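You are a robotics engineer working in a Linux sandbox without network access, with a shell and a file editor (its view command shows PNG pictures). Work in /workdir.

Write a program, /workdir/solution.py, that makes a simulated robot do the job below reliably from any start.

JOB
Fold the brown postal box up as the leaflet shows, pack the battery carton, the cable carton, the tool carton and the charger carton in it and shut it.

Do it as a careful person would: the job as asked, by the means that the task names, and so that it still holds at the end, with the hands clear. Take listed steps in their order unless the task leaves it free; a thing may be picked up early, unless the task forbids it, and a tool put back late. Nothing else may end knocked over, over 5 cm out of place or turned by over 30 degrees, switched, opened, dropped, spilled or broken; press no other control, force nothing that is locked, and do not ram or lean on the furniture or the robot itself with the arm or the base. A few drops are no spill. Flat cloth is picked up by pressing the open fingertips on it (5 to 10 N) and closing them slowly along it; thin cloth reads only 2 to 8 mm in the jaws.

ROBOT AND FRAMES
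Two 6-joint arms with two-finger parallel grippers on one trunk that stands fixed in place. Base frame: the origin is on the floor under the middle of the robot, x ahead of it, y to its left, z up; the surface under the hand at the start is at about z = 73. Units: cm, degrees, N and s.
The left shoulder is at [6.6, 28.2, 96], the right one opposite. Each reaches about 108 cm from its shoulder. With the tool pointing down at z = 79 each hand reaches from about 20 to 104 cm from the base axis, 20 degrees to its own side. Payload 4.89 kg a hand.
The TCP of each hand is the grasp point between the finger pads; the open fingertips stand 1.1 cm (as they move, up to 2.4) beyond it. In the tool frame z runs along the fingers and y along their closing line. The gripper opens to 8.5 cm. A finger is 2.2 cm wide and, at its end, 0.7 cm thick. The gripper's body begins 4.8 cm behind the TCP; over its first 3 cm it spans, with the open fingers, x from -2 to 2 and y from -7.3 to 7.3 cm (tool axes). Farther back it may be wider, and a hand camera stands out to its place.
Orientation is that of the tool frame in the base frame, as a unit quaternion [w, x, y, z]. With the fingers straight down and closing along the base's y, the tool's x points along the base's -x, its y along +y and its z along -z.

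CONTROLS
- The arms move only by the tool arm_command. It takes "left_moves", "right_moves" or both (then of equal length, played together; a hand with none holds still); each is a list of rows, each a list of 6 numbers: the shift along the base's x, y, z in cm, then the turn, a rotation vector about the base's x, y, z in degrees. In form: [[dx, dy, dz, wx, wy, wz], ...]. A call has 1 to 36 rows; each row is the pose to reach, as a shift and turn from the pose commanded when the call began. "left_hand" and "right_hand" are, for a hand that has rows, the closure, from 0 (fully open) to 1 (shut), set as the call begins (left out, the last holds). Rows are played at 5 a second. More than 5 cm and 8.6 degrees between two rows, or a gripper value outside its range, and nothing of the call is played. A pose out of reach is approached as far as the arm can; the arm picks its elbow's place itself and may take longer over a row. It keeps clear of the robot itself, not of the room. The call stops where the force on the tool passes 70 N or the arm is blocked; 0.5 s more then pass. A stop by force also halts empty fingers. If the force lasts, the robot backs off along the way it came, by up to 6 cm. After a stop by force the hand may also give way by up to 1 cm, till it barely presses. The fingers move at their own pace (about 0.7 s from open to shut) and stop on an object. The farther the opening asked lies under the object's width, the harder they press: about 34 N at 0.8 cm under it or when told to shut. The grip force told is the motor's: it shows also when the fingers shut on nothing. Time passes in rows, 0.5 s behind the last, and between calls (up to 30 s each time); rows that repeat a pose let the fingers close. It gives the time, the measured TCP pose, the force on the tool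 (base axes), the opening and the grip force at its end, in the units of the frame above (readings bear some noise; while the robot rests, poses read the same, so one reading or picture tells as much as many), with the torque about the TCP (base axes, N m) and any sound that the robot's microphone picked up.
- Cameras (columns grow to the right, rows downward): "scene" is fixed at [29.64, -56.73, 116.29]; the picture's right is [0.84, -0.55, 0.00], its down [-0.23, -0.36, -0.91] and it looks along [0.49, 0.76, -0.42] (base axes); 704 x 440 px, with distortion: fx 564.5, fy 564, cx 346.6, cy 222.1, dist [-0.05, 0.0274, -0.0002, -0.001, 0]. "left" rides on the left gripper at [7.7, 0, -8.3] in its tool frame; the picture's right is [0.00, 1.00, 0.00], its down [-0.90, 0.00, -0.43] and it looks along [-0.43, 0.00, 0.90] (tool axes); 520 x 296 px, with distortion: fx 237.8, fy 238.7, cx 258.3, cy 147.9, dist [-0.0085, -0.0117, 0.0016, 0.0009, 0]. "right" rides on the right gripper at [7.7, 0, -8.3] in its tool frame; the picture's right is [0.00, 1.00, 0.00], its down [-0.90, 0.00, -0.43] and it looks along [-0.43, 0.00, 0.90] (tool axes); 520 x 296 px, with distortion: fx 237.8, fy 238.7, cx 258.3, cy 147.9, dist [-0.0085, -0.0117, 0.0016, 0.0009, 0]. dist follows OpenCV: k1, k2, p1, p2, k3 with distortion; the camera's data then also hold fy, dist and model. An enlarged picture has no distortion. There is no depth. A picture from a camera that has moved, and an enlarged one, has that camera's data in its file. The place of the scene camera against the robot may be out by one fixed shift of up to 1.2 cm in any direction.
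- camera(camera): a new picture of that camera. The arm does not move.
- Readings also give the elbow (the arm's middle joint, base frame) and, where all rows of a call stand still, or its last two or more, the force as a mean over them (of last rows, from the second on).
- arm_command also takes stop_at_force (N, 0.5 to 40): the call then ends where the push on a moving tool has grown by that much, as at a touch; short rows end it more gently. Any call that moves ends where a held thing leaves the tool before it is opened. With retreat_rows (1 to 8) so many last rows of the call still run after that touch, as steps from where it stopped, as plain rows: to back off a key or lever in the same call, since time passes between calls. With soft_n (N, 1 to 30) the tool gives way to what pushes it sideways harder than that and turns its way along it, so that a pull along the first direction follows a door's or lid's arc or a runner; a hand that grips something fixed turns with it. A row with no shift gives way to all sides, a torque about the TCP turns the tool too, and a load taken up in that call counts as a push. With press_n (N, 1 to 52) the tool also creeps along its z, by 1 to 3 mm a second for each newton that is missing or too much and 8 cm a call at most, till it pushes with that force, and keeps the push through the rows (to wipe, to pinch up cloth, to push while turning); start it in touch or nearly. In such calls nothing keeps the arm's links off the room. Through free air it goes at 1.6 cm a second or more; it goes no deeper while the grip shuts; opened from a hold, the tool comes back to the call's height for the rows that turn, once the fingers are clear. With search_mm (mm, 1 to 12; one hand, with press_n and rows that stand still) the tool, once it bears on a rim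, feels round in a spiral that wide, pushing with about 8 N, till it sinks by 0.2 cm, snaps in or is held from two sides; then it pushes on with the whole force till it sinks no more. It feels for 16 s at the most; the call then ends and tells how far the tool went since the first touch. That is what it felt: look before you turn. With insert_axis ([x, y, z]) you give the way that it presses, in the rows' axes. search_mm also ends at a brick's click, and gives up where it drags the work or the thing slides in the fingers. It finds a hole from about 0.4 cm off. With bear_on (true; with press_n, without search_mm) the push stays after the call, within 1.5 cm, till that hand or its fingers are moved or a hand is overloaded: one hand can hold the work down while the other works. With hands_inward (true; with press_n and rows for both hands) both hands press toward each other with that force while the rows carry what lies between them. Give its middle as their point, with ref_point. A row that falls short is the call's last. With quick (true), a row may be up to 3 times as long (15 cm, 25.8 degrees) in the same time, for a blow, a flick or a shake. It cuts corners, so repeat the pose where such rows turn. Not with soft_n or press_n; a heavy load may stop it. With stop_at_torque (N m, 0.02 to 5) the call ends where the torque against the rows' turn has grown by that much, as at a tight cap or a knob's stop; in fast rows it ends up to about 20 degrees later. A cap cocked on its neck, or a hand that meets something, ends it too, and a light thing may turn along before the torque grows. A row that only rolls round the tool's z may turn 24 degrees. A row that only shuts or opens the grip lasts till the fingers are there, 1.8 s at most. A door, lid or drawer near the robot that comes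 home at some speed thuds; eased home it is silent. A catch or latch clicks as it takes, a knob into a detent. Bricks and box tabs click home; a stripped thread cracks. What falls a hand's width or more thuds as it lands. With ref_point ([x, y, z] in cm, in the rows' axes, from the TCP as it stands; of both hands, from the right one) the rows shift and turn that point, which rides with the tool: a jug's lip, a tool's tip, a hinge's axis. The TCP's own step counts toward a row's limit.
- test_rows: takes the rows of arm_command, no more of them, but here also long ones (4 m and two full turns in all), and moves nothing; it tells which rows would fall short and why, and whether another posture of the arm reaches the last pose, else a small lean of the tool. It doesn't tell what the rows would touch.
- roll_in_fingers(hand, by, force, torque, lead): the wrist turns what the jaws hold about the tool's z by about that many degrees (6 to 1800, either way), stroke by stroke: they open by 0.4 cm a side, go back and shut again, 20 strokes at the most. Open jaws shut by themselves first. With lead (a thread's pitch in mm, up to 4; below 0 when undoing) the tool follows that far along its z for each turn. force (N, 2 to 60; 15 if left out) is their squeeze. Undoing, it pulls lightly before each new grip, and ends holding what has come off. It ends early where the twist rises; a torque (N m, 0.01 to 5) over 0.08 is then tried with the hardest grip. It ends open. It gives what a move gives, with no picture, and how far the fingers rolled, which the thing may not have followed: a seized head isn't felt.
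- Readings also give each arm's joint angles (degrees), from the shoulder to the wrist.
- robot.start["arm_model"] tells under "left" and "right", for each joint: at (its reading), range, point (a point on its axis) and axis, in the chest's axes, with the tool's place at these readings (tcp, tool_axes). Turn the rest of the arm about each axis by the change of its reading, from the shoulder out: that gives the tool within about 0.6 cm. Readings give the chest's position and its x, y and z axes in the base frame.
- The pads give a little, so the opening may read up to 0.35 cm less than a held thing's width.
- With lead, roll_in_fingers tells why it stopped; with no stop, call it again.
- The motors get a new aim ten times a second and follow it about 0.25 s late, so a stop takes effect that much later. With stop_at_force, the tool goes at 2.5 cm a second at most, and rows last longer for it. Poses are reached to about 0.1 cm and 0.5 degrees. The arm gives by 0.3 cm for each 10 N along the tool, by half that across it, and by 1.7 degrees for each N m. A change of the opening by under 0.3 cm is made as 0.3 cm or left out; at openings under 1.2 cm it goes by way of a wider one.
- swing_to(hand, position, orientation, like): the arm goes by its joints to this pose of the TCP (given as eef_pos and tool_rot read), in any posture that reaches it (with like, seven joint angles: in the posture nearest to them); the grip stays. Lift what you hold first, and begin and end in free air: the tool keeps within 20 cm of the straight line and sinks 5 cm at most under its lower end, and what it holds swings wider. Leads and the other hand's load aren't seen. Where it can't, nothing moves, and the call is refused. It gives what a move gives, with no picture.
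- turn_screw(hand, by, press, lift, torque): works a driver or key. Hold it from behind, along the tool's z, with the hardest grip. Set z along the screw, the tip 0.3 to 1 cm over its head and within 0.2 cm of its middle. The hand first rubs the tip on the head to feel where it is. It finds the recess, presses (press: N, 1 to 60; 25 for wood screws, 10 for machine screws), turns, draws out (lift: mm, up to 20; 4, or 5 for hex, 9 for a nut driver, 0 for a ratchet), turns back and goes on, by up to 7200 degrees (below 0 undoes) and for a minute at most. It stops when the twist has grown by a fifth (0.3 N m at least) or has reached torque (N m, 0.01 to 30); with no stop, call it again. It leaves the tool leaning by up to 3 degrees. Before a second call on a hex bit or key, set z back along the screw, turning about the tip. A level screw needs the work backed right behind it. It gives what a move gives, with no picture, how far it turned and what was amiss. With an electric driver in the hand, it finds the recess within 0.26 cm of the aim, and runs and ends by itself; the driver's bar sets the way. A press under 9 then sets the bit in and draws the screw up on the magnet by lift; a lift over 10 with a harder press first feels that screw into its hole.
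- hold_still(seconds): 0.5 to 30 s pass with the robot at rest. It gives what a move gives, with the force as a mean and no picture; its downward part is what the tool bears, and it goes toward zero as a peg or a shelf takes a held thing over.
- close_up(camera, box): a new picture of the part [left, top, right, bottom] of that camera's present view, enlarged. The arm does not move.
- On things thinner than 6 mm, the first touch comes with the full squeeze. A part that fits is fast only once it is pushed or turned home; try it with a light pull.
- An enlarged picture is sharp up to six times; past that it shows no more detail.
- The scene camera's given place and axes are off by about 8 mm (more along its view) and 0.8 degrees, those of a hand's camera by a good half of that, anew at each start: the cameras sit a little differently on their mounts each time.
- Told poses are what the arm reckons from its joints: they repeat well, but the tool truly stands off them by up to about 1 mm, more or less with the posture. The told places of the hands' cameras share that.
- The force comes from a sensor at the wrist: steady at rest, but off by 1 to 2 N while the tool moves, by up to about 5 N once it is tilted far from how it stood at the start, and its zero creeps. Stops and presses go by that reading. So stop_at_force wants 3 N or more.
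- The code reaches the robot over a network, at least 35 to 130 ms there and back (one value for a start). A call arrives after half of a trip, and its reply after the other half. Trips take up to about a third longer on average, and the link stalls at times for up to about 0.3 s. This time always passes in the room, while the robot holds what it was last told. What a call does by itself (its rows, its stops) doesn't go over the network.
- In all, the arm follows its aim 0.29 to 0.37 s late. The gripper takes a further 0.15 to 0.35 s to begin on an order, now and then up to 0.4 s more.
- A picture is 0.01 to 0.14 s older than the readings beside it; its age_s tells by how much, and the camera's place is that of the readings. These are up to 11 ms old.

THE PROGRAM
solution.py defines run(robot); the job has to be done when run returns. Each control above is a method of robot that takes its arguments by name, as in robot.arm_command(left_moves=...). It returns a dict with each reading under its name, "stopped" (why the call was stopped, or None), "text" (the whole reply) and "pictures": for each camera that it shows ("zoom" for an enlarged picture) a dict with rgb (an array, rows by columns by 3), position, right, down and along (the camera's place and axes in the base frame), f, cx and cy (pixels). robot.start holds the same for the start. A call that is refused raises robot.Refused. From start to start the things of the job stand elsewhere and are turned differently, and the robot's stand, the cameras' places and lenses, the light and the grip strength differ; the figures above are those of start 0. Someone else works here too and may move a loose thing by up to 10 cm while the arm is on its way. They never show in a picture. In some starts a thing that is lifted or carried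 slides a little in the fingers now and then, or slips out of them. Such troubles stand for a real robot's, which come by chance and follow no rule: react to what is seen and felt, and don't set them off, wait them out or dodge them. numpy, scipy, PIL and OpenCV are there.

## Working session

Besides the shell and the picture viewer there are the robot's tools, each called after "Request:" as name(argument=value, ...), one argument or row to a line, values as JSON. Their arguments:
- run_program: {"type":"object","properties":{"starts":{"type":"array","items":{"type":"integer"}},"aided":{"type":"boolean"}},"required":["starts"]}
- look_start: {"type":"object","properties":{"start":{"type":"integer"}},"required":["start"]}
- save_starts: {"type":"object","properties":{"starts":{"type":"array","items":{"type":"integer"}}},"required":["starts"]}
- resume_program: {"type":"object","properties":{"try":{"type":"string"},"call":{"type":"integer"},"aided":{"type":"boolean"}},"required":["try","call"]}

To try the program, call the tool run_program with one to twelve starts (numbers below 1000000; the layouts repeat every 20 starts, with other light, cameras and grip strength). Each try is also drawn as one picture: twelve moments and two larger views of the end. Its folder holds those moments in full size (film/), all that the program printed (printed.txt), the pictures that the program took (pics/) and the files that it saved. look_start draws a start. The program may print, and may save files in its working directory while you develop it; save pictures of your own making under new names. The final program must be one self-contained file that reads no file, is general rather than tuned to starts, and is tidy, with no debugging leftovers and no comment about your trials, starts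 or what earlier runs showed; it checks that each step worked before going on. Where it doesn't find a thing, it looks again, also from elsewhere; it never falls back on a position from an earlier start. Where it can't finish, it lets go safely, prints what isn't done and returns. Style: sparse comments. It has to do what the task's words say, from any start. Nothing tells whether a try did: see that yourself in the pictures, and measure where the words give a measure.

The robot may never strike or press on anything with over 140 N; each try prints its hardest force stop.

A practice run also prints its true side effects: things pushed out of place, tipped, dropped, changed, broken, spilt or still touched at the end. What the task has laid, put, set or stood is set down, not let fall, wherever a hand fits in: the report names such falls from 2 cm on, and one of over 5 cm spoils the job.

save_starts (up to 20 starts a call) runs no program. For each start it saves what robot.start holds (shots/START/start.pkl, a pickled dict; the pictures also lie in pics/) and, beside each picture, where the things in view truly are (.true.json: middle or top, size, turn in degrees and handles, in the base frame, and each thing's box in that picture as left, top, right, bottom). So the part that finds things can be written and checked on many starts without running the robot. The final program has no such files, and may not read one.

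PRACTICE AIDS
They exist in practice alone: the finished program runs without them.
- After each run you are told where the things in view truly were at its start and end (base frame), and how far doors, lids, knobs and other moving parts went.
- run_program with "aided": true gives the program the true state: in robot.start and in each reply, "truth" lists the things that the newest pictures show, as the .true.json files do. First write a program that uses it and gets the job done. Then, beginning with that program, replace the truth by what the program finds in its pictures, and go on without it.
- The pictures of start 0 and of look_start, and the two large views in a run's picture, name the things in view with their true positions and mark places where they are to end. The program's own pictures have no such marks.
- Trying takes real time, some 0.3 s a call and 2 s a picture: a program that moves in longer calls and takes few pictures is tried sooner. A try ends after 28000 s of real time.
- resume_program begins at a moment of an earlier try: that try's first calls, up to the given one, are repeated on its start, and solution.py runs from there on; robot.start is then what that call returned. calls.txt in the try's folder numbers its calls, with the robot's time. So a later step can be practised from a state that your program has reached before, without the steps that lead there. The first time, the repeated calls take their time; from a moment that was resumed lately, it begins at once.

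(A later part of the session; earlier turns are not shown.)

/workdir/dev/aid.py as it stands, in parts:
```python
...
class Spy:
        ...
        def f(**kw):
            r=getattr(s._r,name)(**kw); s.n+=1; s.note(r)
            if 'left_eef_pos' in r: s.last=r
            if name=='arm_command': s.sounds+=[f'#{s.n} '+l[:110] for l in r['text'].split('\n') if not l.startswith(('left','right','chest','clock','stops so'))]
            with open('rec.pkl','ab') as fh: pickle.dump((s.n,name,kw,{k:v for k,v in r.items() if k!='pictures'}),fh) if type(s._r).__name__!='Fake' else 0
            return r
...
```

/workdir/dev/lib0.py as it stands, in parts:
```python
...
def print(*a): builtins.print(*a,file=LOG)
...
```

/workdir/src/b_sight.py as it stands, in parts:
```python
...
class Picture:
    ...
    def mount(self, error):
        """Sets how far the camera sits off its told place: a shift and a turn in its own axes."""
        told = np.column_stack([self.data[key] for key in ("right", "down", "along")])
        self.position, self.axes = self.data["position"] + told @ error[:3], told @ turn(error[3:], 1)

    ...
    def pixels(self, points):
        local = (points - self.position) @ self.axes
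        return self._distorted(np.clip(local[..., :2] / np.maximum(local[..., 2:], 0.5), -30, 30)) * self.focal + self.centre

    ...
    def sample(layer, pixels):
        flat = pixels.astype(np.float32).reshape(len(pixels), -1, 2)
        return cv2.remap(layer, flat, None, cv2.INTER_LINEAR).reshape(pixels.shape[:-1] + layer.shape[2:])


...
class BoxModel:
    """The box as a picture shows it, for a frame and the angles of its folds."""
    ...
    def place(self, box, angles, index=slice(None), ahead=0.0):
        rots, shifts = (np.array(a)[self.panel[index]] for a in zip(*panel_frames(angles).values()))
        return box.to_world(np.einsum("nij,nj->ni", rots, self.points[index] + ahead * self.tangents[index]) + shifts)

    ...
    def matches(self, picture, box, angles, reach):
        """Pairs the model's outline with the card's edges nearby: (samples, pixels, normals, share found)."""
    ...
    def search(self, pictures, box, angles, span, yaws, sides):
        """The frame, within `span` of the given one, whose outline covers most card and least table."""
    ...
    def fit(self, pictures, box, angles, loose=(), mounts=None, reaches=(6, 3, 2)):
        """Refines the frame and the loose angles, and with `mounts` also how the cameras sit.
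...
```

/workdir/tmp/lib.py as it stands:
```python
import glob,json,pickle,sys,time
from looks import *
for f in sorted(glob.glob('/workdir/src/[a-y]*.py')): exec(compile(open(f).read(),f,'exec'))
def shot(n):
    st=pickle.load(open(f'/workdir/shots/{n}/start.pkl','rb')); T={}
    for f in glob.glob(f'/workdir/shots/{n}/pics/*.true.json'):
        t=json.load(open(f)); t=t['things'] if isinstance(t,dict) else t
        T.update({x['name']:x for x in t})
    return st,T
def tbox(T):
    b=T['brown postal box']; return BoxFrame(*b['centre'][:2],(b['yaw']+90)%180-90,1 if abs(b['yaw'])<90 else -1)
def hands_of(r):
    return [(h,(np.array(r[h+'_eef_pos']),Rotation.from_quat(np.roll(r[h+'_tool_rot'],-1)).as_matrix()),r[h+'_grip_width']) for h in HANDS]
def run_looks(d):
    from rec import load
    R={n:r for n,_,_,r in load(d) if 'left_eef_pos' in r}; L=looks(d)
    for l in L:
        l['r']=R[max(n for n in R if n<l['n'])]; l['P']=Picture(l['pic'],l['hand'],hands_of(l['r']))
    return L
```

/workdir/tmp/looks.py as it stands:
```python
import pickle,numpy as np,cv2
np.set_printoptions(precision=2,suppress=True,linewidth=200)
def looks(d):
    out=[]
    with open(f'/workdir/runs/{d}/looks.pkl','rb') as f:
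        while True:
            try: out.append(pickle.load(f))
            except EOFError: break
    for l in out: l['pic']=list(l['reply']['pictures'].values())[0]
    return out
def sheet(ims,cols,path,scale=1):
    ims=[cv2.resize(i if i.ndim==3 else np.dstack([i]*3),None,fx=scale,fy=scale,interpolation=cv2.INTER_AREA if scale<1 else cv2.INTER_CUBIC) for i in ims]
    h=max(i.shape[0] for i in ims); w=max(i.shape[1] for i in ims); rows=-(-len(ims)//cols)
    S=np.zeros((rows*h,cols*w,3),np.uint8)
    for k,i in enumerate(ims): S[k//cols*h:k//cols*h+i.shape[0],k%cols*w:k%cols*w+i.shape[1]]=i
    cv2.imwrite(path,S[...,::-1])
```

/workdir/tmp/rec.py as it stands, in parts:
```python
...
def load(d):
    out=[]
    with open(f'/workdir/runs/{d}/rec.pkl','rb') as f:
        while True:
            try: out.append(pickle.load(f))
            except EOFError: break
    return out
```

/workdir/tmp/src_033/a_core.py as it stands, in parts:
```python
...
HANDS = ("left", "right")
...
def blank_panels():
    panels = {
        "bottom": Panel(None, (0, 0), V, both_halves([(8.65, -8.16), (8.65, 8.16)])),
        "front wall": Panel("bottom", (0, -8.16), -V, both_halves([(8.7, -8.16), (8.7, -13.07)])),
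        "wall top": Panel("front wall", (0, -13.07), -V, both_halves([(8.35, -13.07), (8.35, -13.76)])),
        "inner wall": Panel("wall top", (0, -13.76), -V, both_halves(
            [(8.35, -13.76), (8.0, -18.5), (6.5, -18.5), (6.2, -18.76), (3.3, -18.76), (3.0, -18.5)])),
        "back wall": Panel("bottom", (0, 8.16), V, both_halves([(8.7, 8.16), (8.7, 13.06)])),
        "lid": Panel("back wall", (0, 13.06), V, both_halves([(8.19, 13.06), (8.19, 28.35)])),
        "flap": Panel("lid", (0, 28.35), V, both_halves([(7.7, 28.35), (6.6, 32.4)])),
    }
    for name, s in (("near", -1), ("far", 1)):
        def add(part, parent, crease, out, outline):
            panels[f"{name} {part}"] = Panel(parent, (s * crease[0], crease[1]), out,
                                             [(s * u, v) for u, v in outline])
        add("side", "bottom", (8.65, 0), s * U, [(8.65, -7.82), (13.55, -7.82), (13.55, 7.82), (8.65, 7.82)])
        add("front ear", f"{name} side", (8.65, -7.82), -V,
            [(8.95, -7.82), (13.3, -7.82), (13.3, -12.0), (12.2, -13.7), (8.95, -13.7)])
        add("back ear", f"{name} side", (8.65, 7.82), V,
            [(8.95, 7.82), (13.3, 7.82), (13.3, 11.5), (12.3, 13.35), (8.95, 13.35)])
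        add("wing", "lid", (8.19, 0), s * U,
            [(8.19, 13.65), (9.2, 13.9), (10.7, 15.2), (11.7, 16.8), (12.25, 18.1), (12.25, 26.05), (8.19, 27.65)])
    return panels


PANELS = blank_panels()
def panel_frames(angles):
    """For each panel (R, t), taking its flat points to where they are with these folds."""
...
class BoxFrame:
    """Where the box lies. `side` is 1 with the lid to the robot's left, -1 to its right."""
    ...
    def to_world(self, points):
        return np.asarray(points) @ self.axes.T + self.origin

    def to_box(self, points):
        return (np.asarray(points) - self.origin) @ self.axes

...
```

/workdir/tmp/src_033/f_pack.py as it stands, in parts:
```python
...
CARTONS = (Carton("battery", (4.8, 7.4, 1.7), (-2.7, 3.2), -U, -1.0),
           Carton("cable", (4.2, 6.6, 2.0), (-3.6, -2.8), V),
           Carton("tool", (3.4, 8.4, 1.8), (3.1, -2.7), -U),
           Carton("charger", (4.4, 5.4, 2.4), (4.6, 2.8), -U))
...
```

```bash
cd /workdir/tmp
cat >> lib.py <<'E'
SH=['left side','right side','left front ear','right front ear','left back ear','right back ear','front wall','wall top','inner wall','back wall','lid','left lid wing','right lid wing','lid flap']
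def tangles(T):
    a,b=('near','far')[::tbox(T).side]
    return {k.replace('left',a).replace('right',b).replace('lid wing','wing').replace('lid flap','flap'):T['brown postal box '+k]['now'] for k in SH if 'brown postal box '+k in T}
def fine_box(T):
    b=T['brown postal box']; f=tbox(T); fr=panel_frames(tangles(T)); A=[[0,0]]; B=[b['centre'][:2]]; a,c=('near','far')[::f.side]
    for k in SH:
        t=T.get('brown postal box '+k); n=k.replace('left',a).replace('right',c).replace('lid flap','flap')
        if t and t['n']==b['n'] and 'ear' not in k and 'wing' not in k:
            p=fr[n][0]@PANELS[n].crease+fr[n][1]
            if np.linalg.norm(f.to_world(p)[:2]-t['pivot'][:2])<.4: A.append(p[:2]); B.append(t['pivot'][:2])
    A=np.c_[A,np.zeros(len(A))]
    r=least_squares(lambda p:np.r_[(BoxFrame(*p,f.side).to_world(A)[:,:2]-B).ravel(),(p[2]-f.yaw)*.1],[*f.origin[:2],f.yaw]).x
    return BoxFrame(*r,f.side)
SURVEYS=sorted(d.split('/')[-1] for d in glob.glob('/workdir/runs/029_*')+glob.glob('/workdir/runs/034_*'))
def calibrated(d):
    import os
    L=run_looks(d); f=f'/workdir/runs/{d}/cal.pkl'
    if not os.path.exists(f):
        M=BoxModel(); P=[l['P'] for l in L[:8]]; mounts={h:np.zeros(6) for h in HANDS}
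        b=M.fit(P,M.search(P[:2],BoxFrame(62,0,0,1),{},36,range(-60,61,4),(1,-1)),{},(),mounts,(10,6,3,2))[0]
        pickle.dump((mounts,(*b.origin[:2],b.yaw,b.side)),open(f,'wb'))
    mounts,b=pickle.load(open(f,'rb'))
    for l in L: l['P'].mount(mounts[l['hand']])
    return L,BoxFrame(*b),mounts
E
cat > cal2.py <<'E'
from lib import *
M=BoxModel(); res={}
for d in SURVEYS:
    L,b,m=calibrated(d); t=fine_box(L[1]['T'])
    print(d,t.to_box(b.to_world([0,-15,0]))[:2]+[0,15],t.to_box(b.to_world([0,30,0]))[:2]-[0,30],m['left'],m['right'])
    for l in L[2:8]:
        P=l['P']; i,px,n,_=M.matches(P,b,{},2); X=M.place(b,{},i); e=((px-P.pixels(X))*n).sum(1)*((X-P.position)@P.axes[:,2])/P.focal[0]
        for k,x in zip(i,e): res.setdefault((list(PANELS)[M.panel[k]].replace('near ','').replace('far ',''),round(np.degrees(np.arctan(abs(M.tangents[k][1])/(abs(M.tangents[k][0])+1e-9)))),round(M.points[k][1],1) if abs(M.tangents[k][1])<.01 else 0),[]).append(x)
for k,v in res.items():
    if len(v)>150: print(k,len(v),'%.3f'%np.median(v),end='; ')
E
python3 cal2.py
```

```text
029_start0 [0.15 0.07] [-0.28  0.06] [-0.02 -0.22 -0.44 -0.42  0.37 -0.38] [-0.26  0.05  0.88 -0.36 -0.8  -0.14]
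029_start10 [0.15 0.09] [-0.17  0.09] [ 0.35  0.31 -0.49 -0.16  0.07 -0.68] [-0.12 -0.    0.27 -0.42  0.2  -0.3 ]
029_start2 [0.09 0.14] [-0.41  0.13] [-0.19  0.33 -0.39 -0.28 -0.18  0.67] [-0.22 -0.11 -0.33  0.27  0.02  0.01]
029_start5 [-0.03 -0.01] [ 0.02 -0.01] [-0.17 -0.04  1.26 -0.31  0.01  0.15] [ 0.14 -0.16  0.42 -0.04  0.14 -0.24]
034_start21 [0.04 0.08] [0.04 0.08] [-0.22  0.21  0.85 -0.28  0.13 -0.29] [-0.44  0.07 -0.24 -0.36  0.25 -0.  ]
034_start23 [ 0.01 -0.  ] [-0.45 -0.01] [ 0.27 -0.34 -0.84 -0.54  0.07 -0.24] [ 0.12 -0.21  0.58 -0.33 -0.56 -0.15]
034_start24 [-0.19  0.02] [0.09 0.02] [ 0.13 -0.33  0.45 -0.12 -0.09 -0.01] [-0.3   0.45  0.42  0.33 -0.35 -0.18]
034_start26 [-0.11 -0.02] [-0.06 -0.02] [ 0.03  0.43 -0.19 -0.29  0.41 -0.14] [ 0.36 -0.   -0.3  -0.06  0.02  0.05]
034_start27 [0.15 0.07] [-0.28  0.07] [-0.21  0.27  0.04 -0.05  0.03 -0.36] [-0.2  -0.52  0.46 -0.31  0.31 -0.09]
034_start28 [-0.12  0.08] [-0.17  0.08] [-0.22 -0.43 -0.67 -0.23 -0.17 -0.23] [-0.27 -0.2  -0.32 -0.35 -0.37  0.17]
034_start29 [-0.1   0.02] [0.09 0.02] [ 0.1  -0.05 -0.39  0.21 -0.53 -0.03] [ 0.17 -0.33  0.84 -0.12  0.08 -0.1 ]
034_start31 [-0.01  0.04] [0.02 0.04] [-0.05  0.58 -0.03 -0.19 -0.7  -0.45] [-0.04 -0.22  0.6   0.15  0.41  0.08]
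034_start33 [0.16 0.16] [-0.16  0.16] [ 0.01  0.34  0.37  0.1  -0.08 -0.13] [ 0.18 -0.13  0.91 -0.2   0.61  0.42]
034_start34 [-0.1  -0.05] [-0.13 -0.05] [-0.28 -0.09 -0.24 -0.03 -0.04  0.62] [ 0.46  0.24 -0.19 -0.48  0.28 -0.01]
034_start36 [-0.11  0.13] [0.19 0.13] [-0.01  0.3  -0.59 -0.37 -0.17 -0.24] [-0.23 -0.03 -0.46 -0.22 -0.28 -0.14]
034_start37 [0.05 0.08] [0.01 0.08] [-0.18 -0.18 -1.03 -0.05 -0.23  0.4 ] [ 0.01  0.61  0.84 -0.03 -0.03 -0.13]
('lid', 90, 0) 347 0.096; ('lid', 0, np.float64(28.4)) 185 0.065; ('flap', 75, 0) 1338 -0.011; ('flap', 0, np.float64(32.4)) 2397 -0.005; ('wing', 22, 0) 1658 0.039; ('wing', 90, 0) 2912 0.039; ('side', 90, 0) 6150 -0.035; ('front ear', 90, 0) 1303 0.019; ('back ear', 90, 0) 1197 0.022; ('back ear', 62, 0) 765 0.021; ('back ear', 0, np.float64(13.4)) 1042 0.030; ('wing', 41, 0) 765 -0.026; ('wing', 58, 0) 872 -0.086; ('wing', 67, 0) 639 -0.052; ('inner wall', 86, 0) 1804 0.031; ('inner wall', 0, np.float64(-18.5)) 1688 -0.015; ('inner wall', 41, 0) 363 0.015; ('inner wall', 0, np.float64(-18.8)) 1127 0.007; ('front ear', 57, 0) 650 0.068; ('front ear', 0, np.float64(-13.7)) 1173 0.148; 
```

```bash
cd /workdir; python3 - <<'E'
s=open('src/a_core.py').read()
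s=s.replace("(13.55, -7.82), (13.55, 7.82)","(13.52, -7.82), (13.52, 7.82)").replace("(13.3, -12.0), (12.2, -13.7), (8.95, -13.7)","(13.3, -12.05), (12.2, -13.85), (8.95, -13.85)")
s=s.replace("(10.7, 15.2), (11.7, 16.8), (12.25, 18.1), (12.25, 26.05), (8.19, 27.65)","(10.65, 15.25), (11.62, 16.83), (12.27, 18.2), (12.27, 26.07), (8.19, 27.7)")
open('src/a_core.py','w').write(s)
E
rm runs/*/cal.pkl; cd tmp; python3 - <<'E'
from lib import *
T=looks('034_start23')[1]['T']
for k in ('front wall','inner wall','back wall','lid','lid flap','left side'):
    t=T.get('brown postal box '+k); print(k,t and (t['n'],t['pivot'],t['axis']))
print(T['brown postal box'])
E
```

```text
front wall (0, [59.9, -3.2, 73.1], [-1.0, -0.01, 0.0])
inner wall (0, [59.9, -8.7, 73.1], [-1.0, -0.01, 0.0])
back wall (0, [59.7, 13.2, 73.1], [1.0, 0.01, 0.0])
lid (0, [59.7, 18.1, 73.1], [1.0, 0.01, 0.0])
lid flap (0, [59.6, 33.4, 73.1], [1.0, 0.01, 0.0])
left side None
{'name': 'brown postal box', 'centre': [59.8, 5.0, 73.1], 'size': [17.3, 16.3, 0.3], 'yaw': 0.0, 'tilt': 0, 'foot_top_z': [73.0, 73.3], 'n': 3}
```

```bash
cd /workdir/tmp; sed -i "s/if t and t\['n'\]==b\['n'\] and/if t and (t['n']==b['n'] or b['n']<14) and/" lib.py; python3 - <<'E'
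from lib import *
E=[]
for d in SURVEYS:
    L,b,m=calibrated(d); t=fine_box(L[1]['T'])
    E.append(np.r_[t.to_box(b.to_world([0,-15,0]))[:2]+[0,15],t.to_box(b.to_world([0,30,0]))[0]])
print(np.array(E).T)
ims=[]
for d in SURVEYS[:16:2]:
    L,b,m=calibrated(d); s=3.0
    x,y=np.meshgrid(np.arange(105,28,-1/s),np.arange(62,-66,-1/s),indexing='ij'); G=np.dstack([x,y,0*x+73]); acc=0;W=0
    for l in L[:8]:
        p=l['P']; px=p.pixels(G); w=p.sample(p.seen,px)/np.linalg.norm(G-p.position,axis=2)**4
        acc=acc+np.dstack([p.sample(p.warmth,px),p.sample(p.light,px)])*w[...,None]; W=W+w
    a=acc/np.maximum(W,1e-12)[...,None]
    ims+=[np.uint8(np.clip(a[...,0]*500+80,0,255)),np.uint8(np.clip(np.exp(a[...,1])-6,0,255))]
sheet(ims,4,'a.png')
E
```

```text
[[-0.02  0.09 -0.02  0.02  0.04 -0.11 -0.14 -0.13  0.07 -0.18 -0.08  0.02  0.13 -0.11 -0.04  0.05]
 [ 0.09  0.04  0.12 -0.01  0.07 -0.02  0.02 -0.01  0.11  0.09  0.03  0.08  0.16 -0.04  0.08  0.07]
 [-0.05  0.06 -0.12 -0.05  0.05 -0.21 -0.03 -0.04 -0.03 -0.01  0.1  -0.   -0.08 -0.14 -0.1   0.1 ]]
```

View /workdir/tmp/a.png

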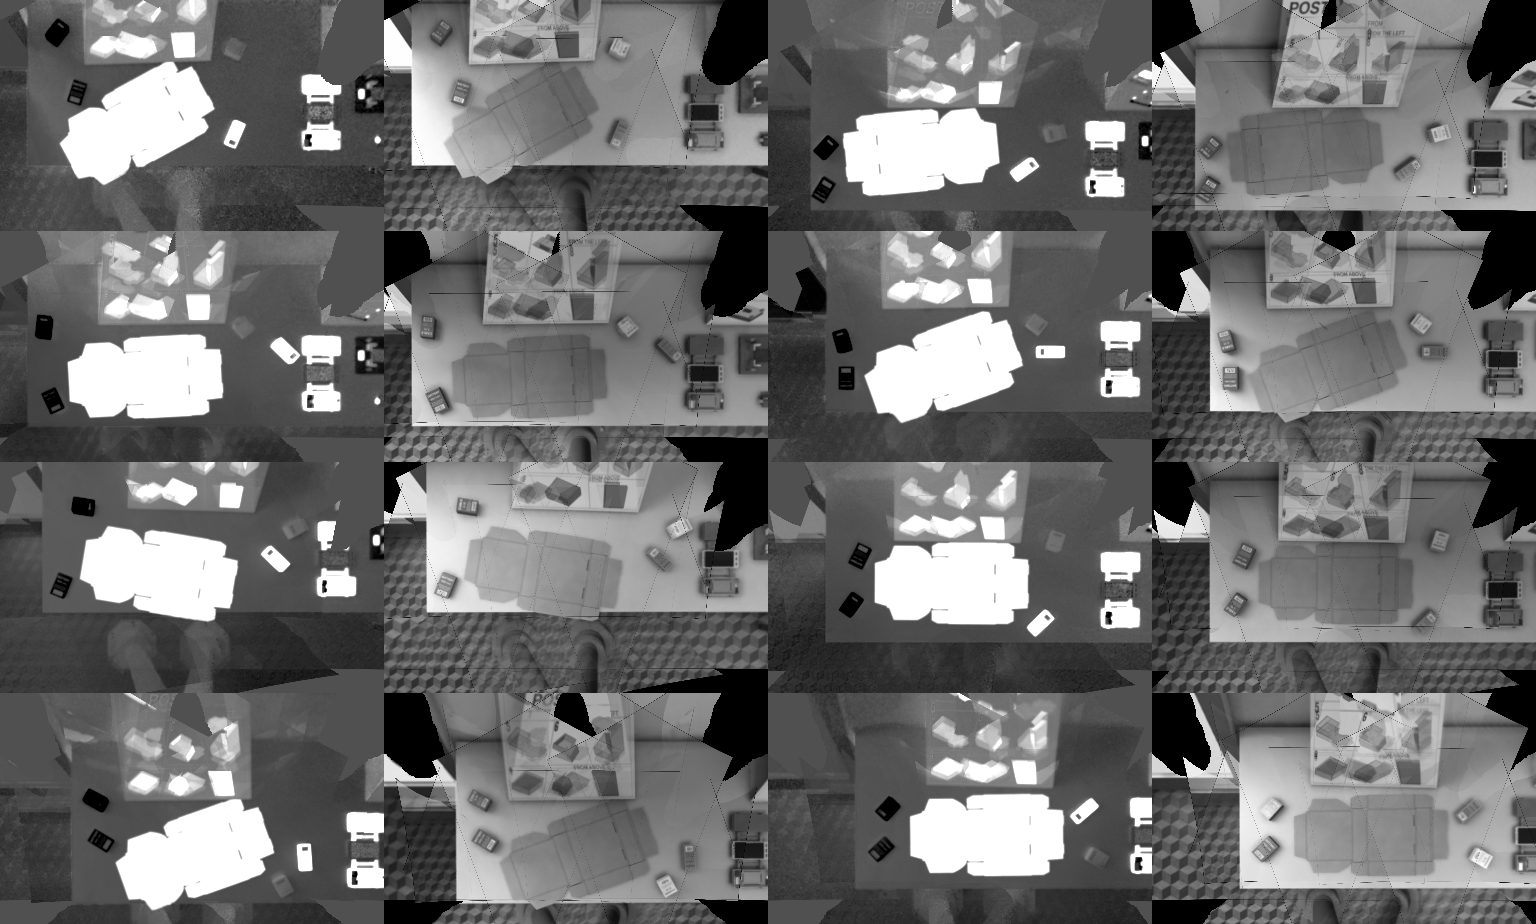

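```bash
cd /workdir/tmp; python3 - <<'E'
from lib import *
S={c.name:[] for c in CARTONS}; ims=[]
for d in SURVEYS:
    L,b,m=calibrated(d)
    for j,l in enumerate(L):
        P=l['P']
        for c in CARTONS:
            t=l['T'].get(c.name+' carton')
            if not t or t['n']!=l['n']: continue
            F=BoxFrame(*t['centre'][:2],t['yaw']+(90 if t['size'][0]>t['size'][1] else 0),1,t['centre'][2]+c.size[2]/2)
            g=np.dstack([*np.meshgrid(np.linspace(-.4,.4,9),np.linspace(-.42,.42,13)),np.zeros((13,9))])*c.size; px=P.pixels(F.to_world(g))
            if P.sample(P.seen,px).min()<1: continue
            S[c.name].append([np.median(P.sample(x,px)) for x in (P.warmth,P.greenness,P.light)]+[j>8 and abs(tbox(l['T']).to_box(t['centre'])[:2]).max()<9])
            if j in(4,5) and d in SURVEYS[::2]:
                x,y=px[6,4].astype(int); ims.append(np.pad(P.data['rgb'],((45,45),(45,45),(0,0)))[y:y+90,x:x+90])
for k,v in S.items():
    v=np.array(v); print(k,len(v),t['size'],*[np.percentile(v[:,i],[0,5,50,95,100]) for i in range(3)],'inbox',np.median(v[v[:,3]>0],0))
sheet(ims[:32],8,'a.png',2)
E
```

```text
battery 90 [4.4, 5.4, 2.4] [-0.24 -0.19 -0.13 -0.05 -0.02] [-0.04  0.2   0.4   0.47  0.57] [4.32 4.47 4.81 5.29 5.56] inbox [-0.13  0.4   4.71  1.  ]
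cable 85 [4.4, 5.4, 2.4] [-0.98 -0.94 -0.7  -0.12 -0.05] [-0.05 -0.04 -0.01  0.02  0.04] [4.22 4.34 4.74 5.48 5.56] inbox [-0.76 -0.01  4.71  1.  ]
tool 85 [4.4, 5.4, 2.4] [0.62 0.74 1.32 1.67 1.71] [0.14 0.2  0.45 0.61 0.62] [4.29 4.45 4.72 4.99 5.09] inbox [1.67 0.61 4.63 1.  ]
charger 73 [4.4, 5.4, 2.4] [-0.04  0.01  0.05  0.06  0.07] [-0.03 -0.02 -0.01  0.01  0.02] [4.84 4.92 5.22 5.39 5.54] inbox [ 0.05 -0.01  5.28  1.  ]
```

View /workdir/tmp/a.png

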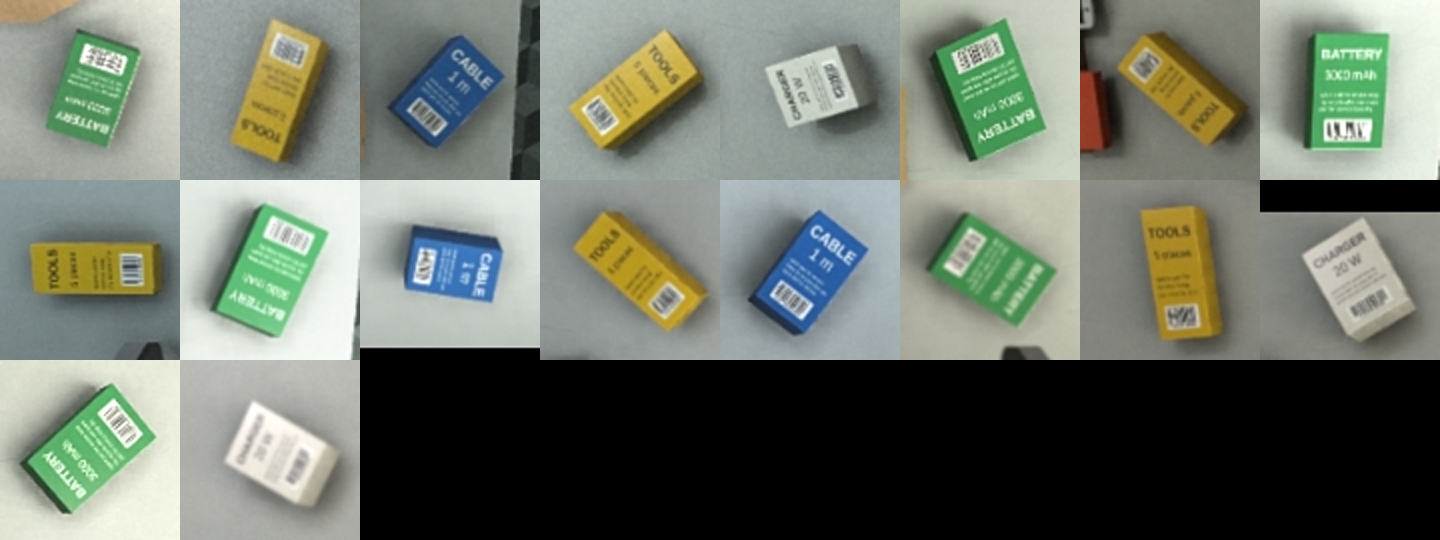

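```bash
cd /workdir && ls && ls src dev tmp runs | head -200 && cat build.sh last.sh && wc -l src/* dev/*
```

```text
build.sh
dev
last.sh
pics
runs
shots
solution.py
src
src_old
start0
tmp
dev:
aid.py
aims.py
e1.py
e2.py
e3.py
e4.py
eyes_true.py
fake.py
lib0.py
t1.py
t10.py
t11.py
t12.py
t13.py
t14.py
t15.py
t16.py
t17.py
t18.py
t2.py
t3.py
t4.py
t5.py
t6.py
t7.py
t8.py
t9.py

runs:
002_start2
003_start2
004_start3
005_start3
006_start3
006_start9
007_start3
007_start9
008_start3
008_start9
009_start9
010_start9
011_start11
012_start10
013_start10
013_start11
013_start5
014_start5
015_start5
016_start5
017_start5
018_start5
019_start5
020_start5
021_start5
022_start5
023_start5
024_start5
025_start5
026_start5
027_start5
028_start5
029_start0
029_start10
029_start2
029_start5
030_start10
031_start10
032_start10
033_start10
034_start21
034_start23
034_start24
034_start26
034_start27
034_start28
034_start29
034_start31
034_start33
034_start34
034_start36
034_start37

src:
a_core.py
b_sight.py
d_bench.py
e_fold.py
f_pack.py
g_lid.py

tmp:
a.png
all0a.png
all0b.png
all1a.png
all1b.png
b.png
cal.py
cal2.py
fit.py
g.py
geo.py
lay.py
layout.py
layout2.py
leaf.png
lib.py
log.txt
looks.py
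rec.pkl
rec.py
src_033
start.pkl
top.py
#!/bin/bash
cd /workdir; cat src/[a-y]*.py dev/aid.py dev/eyes_true.py dev/$1.py > solution.py
if [ -n "$2" ]; then python3 dev/aims.py $2 $3 >> solution.py; fi
#!/bin/bash
cd /workdir; n=$(ls runs | tail -1 | cut -c1-3); for d in runs/${n}_*; do echo $d; cat $d/log.txt; done
  246 src/a_core.py
  189 src/b_sight.py
  104 src/d_bench.py
  199 src/e_fold.py
   45 src/f_pack.py
  135 src/g_lid.py
   60 dev/aid.py
   18 dev/aims.py
   24 dev/e1.py
   28 dev/e2.py
   21 dev/e3.py
   21 dev/e4.py
   24 dev/eyes_true.py
   84 dev/fake.py
   75 dev/lib0.py
   28 dev/t1.py
    9 dev/t10.py
   28 dev/t11.py
   55 dev/t12.py
   83 dev/t13.py
   15 dev/t14.py
   38 dev/t15.py
    8 dev/t16.py
   24 dev/t17.py
    9 dev/t18.py
   12 dev/t2.py
   10 dev/t3.py
   21 dev/t4.py
    5 dev/t5.py
   12 dev/t6.py
   14 dev/t7.py
   22 dev/t8.py
   19 dev/t9.py
 1685 total
```

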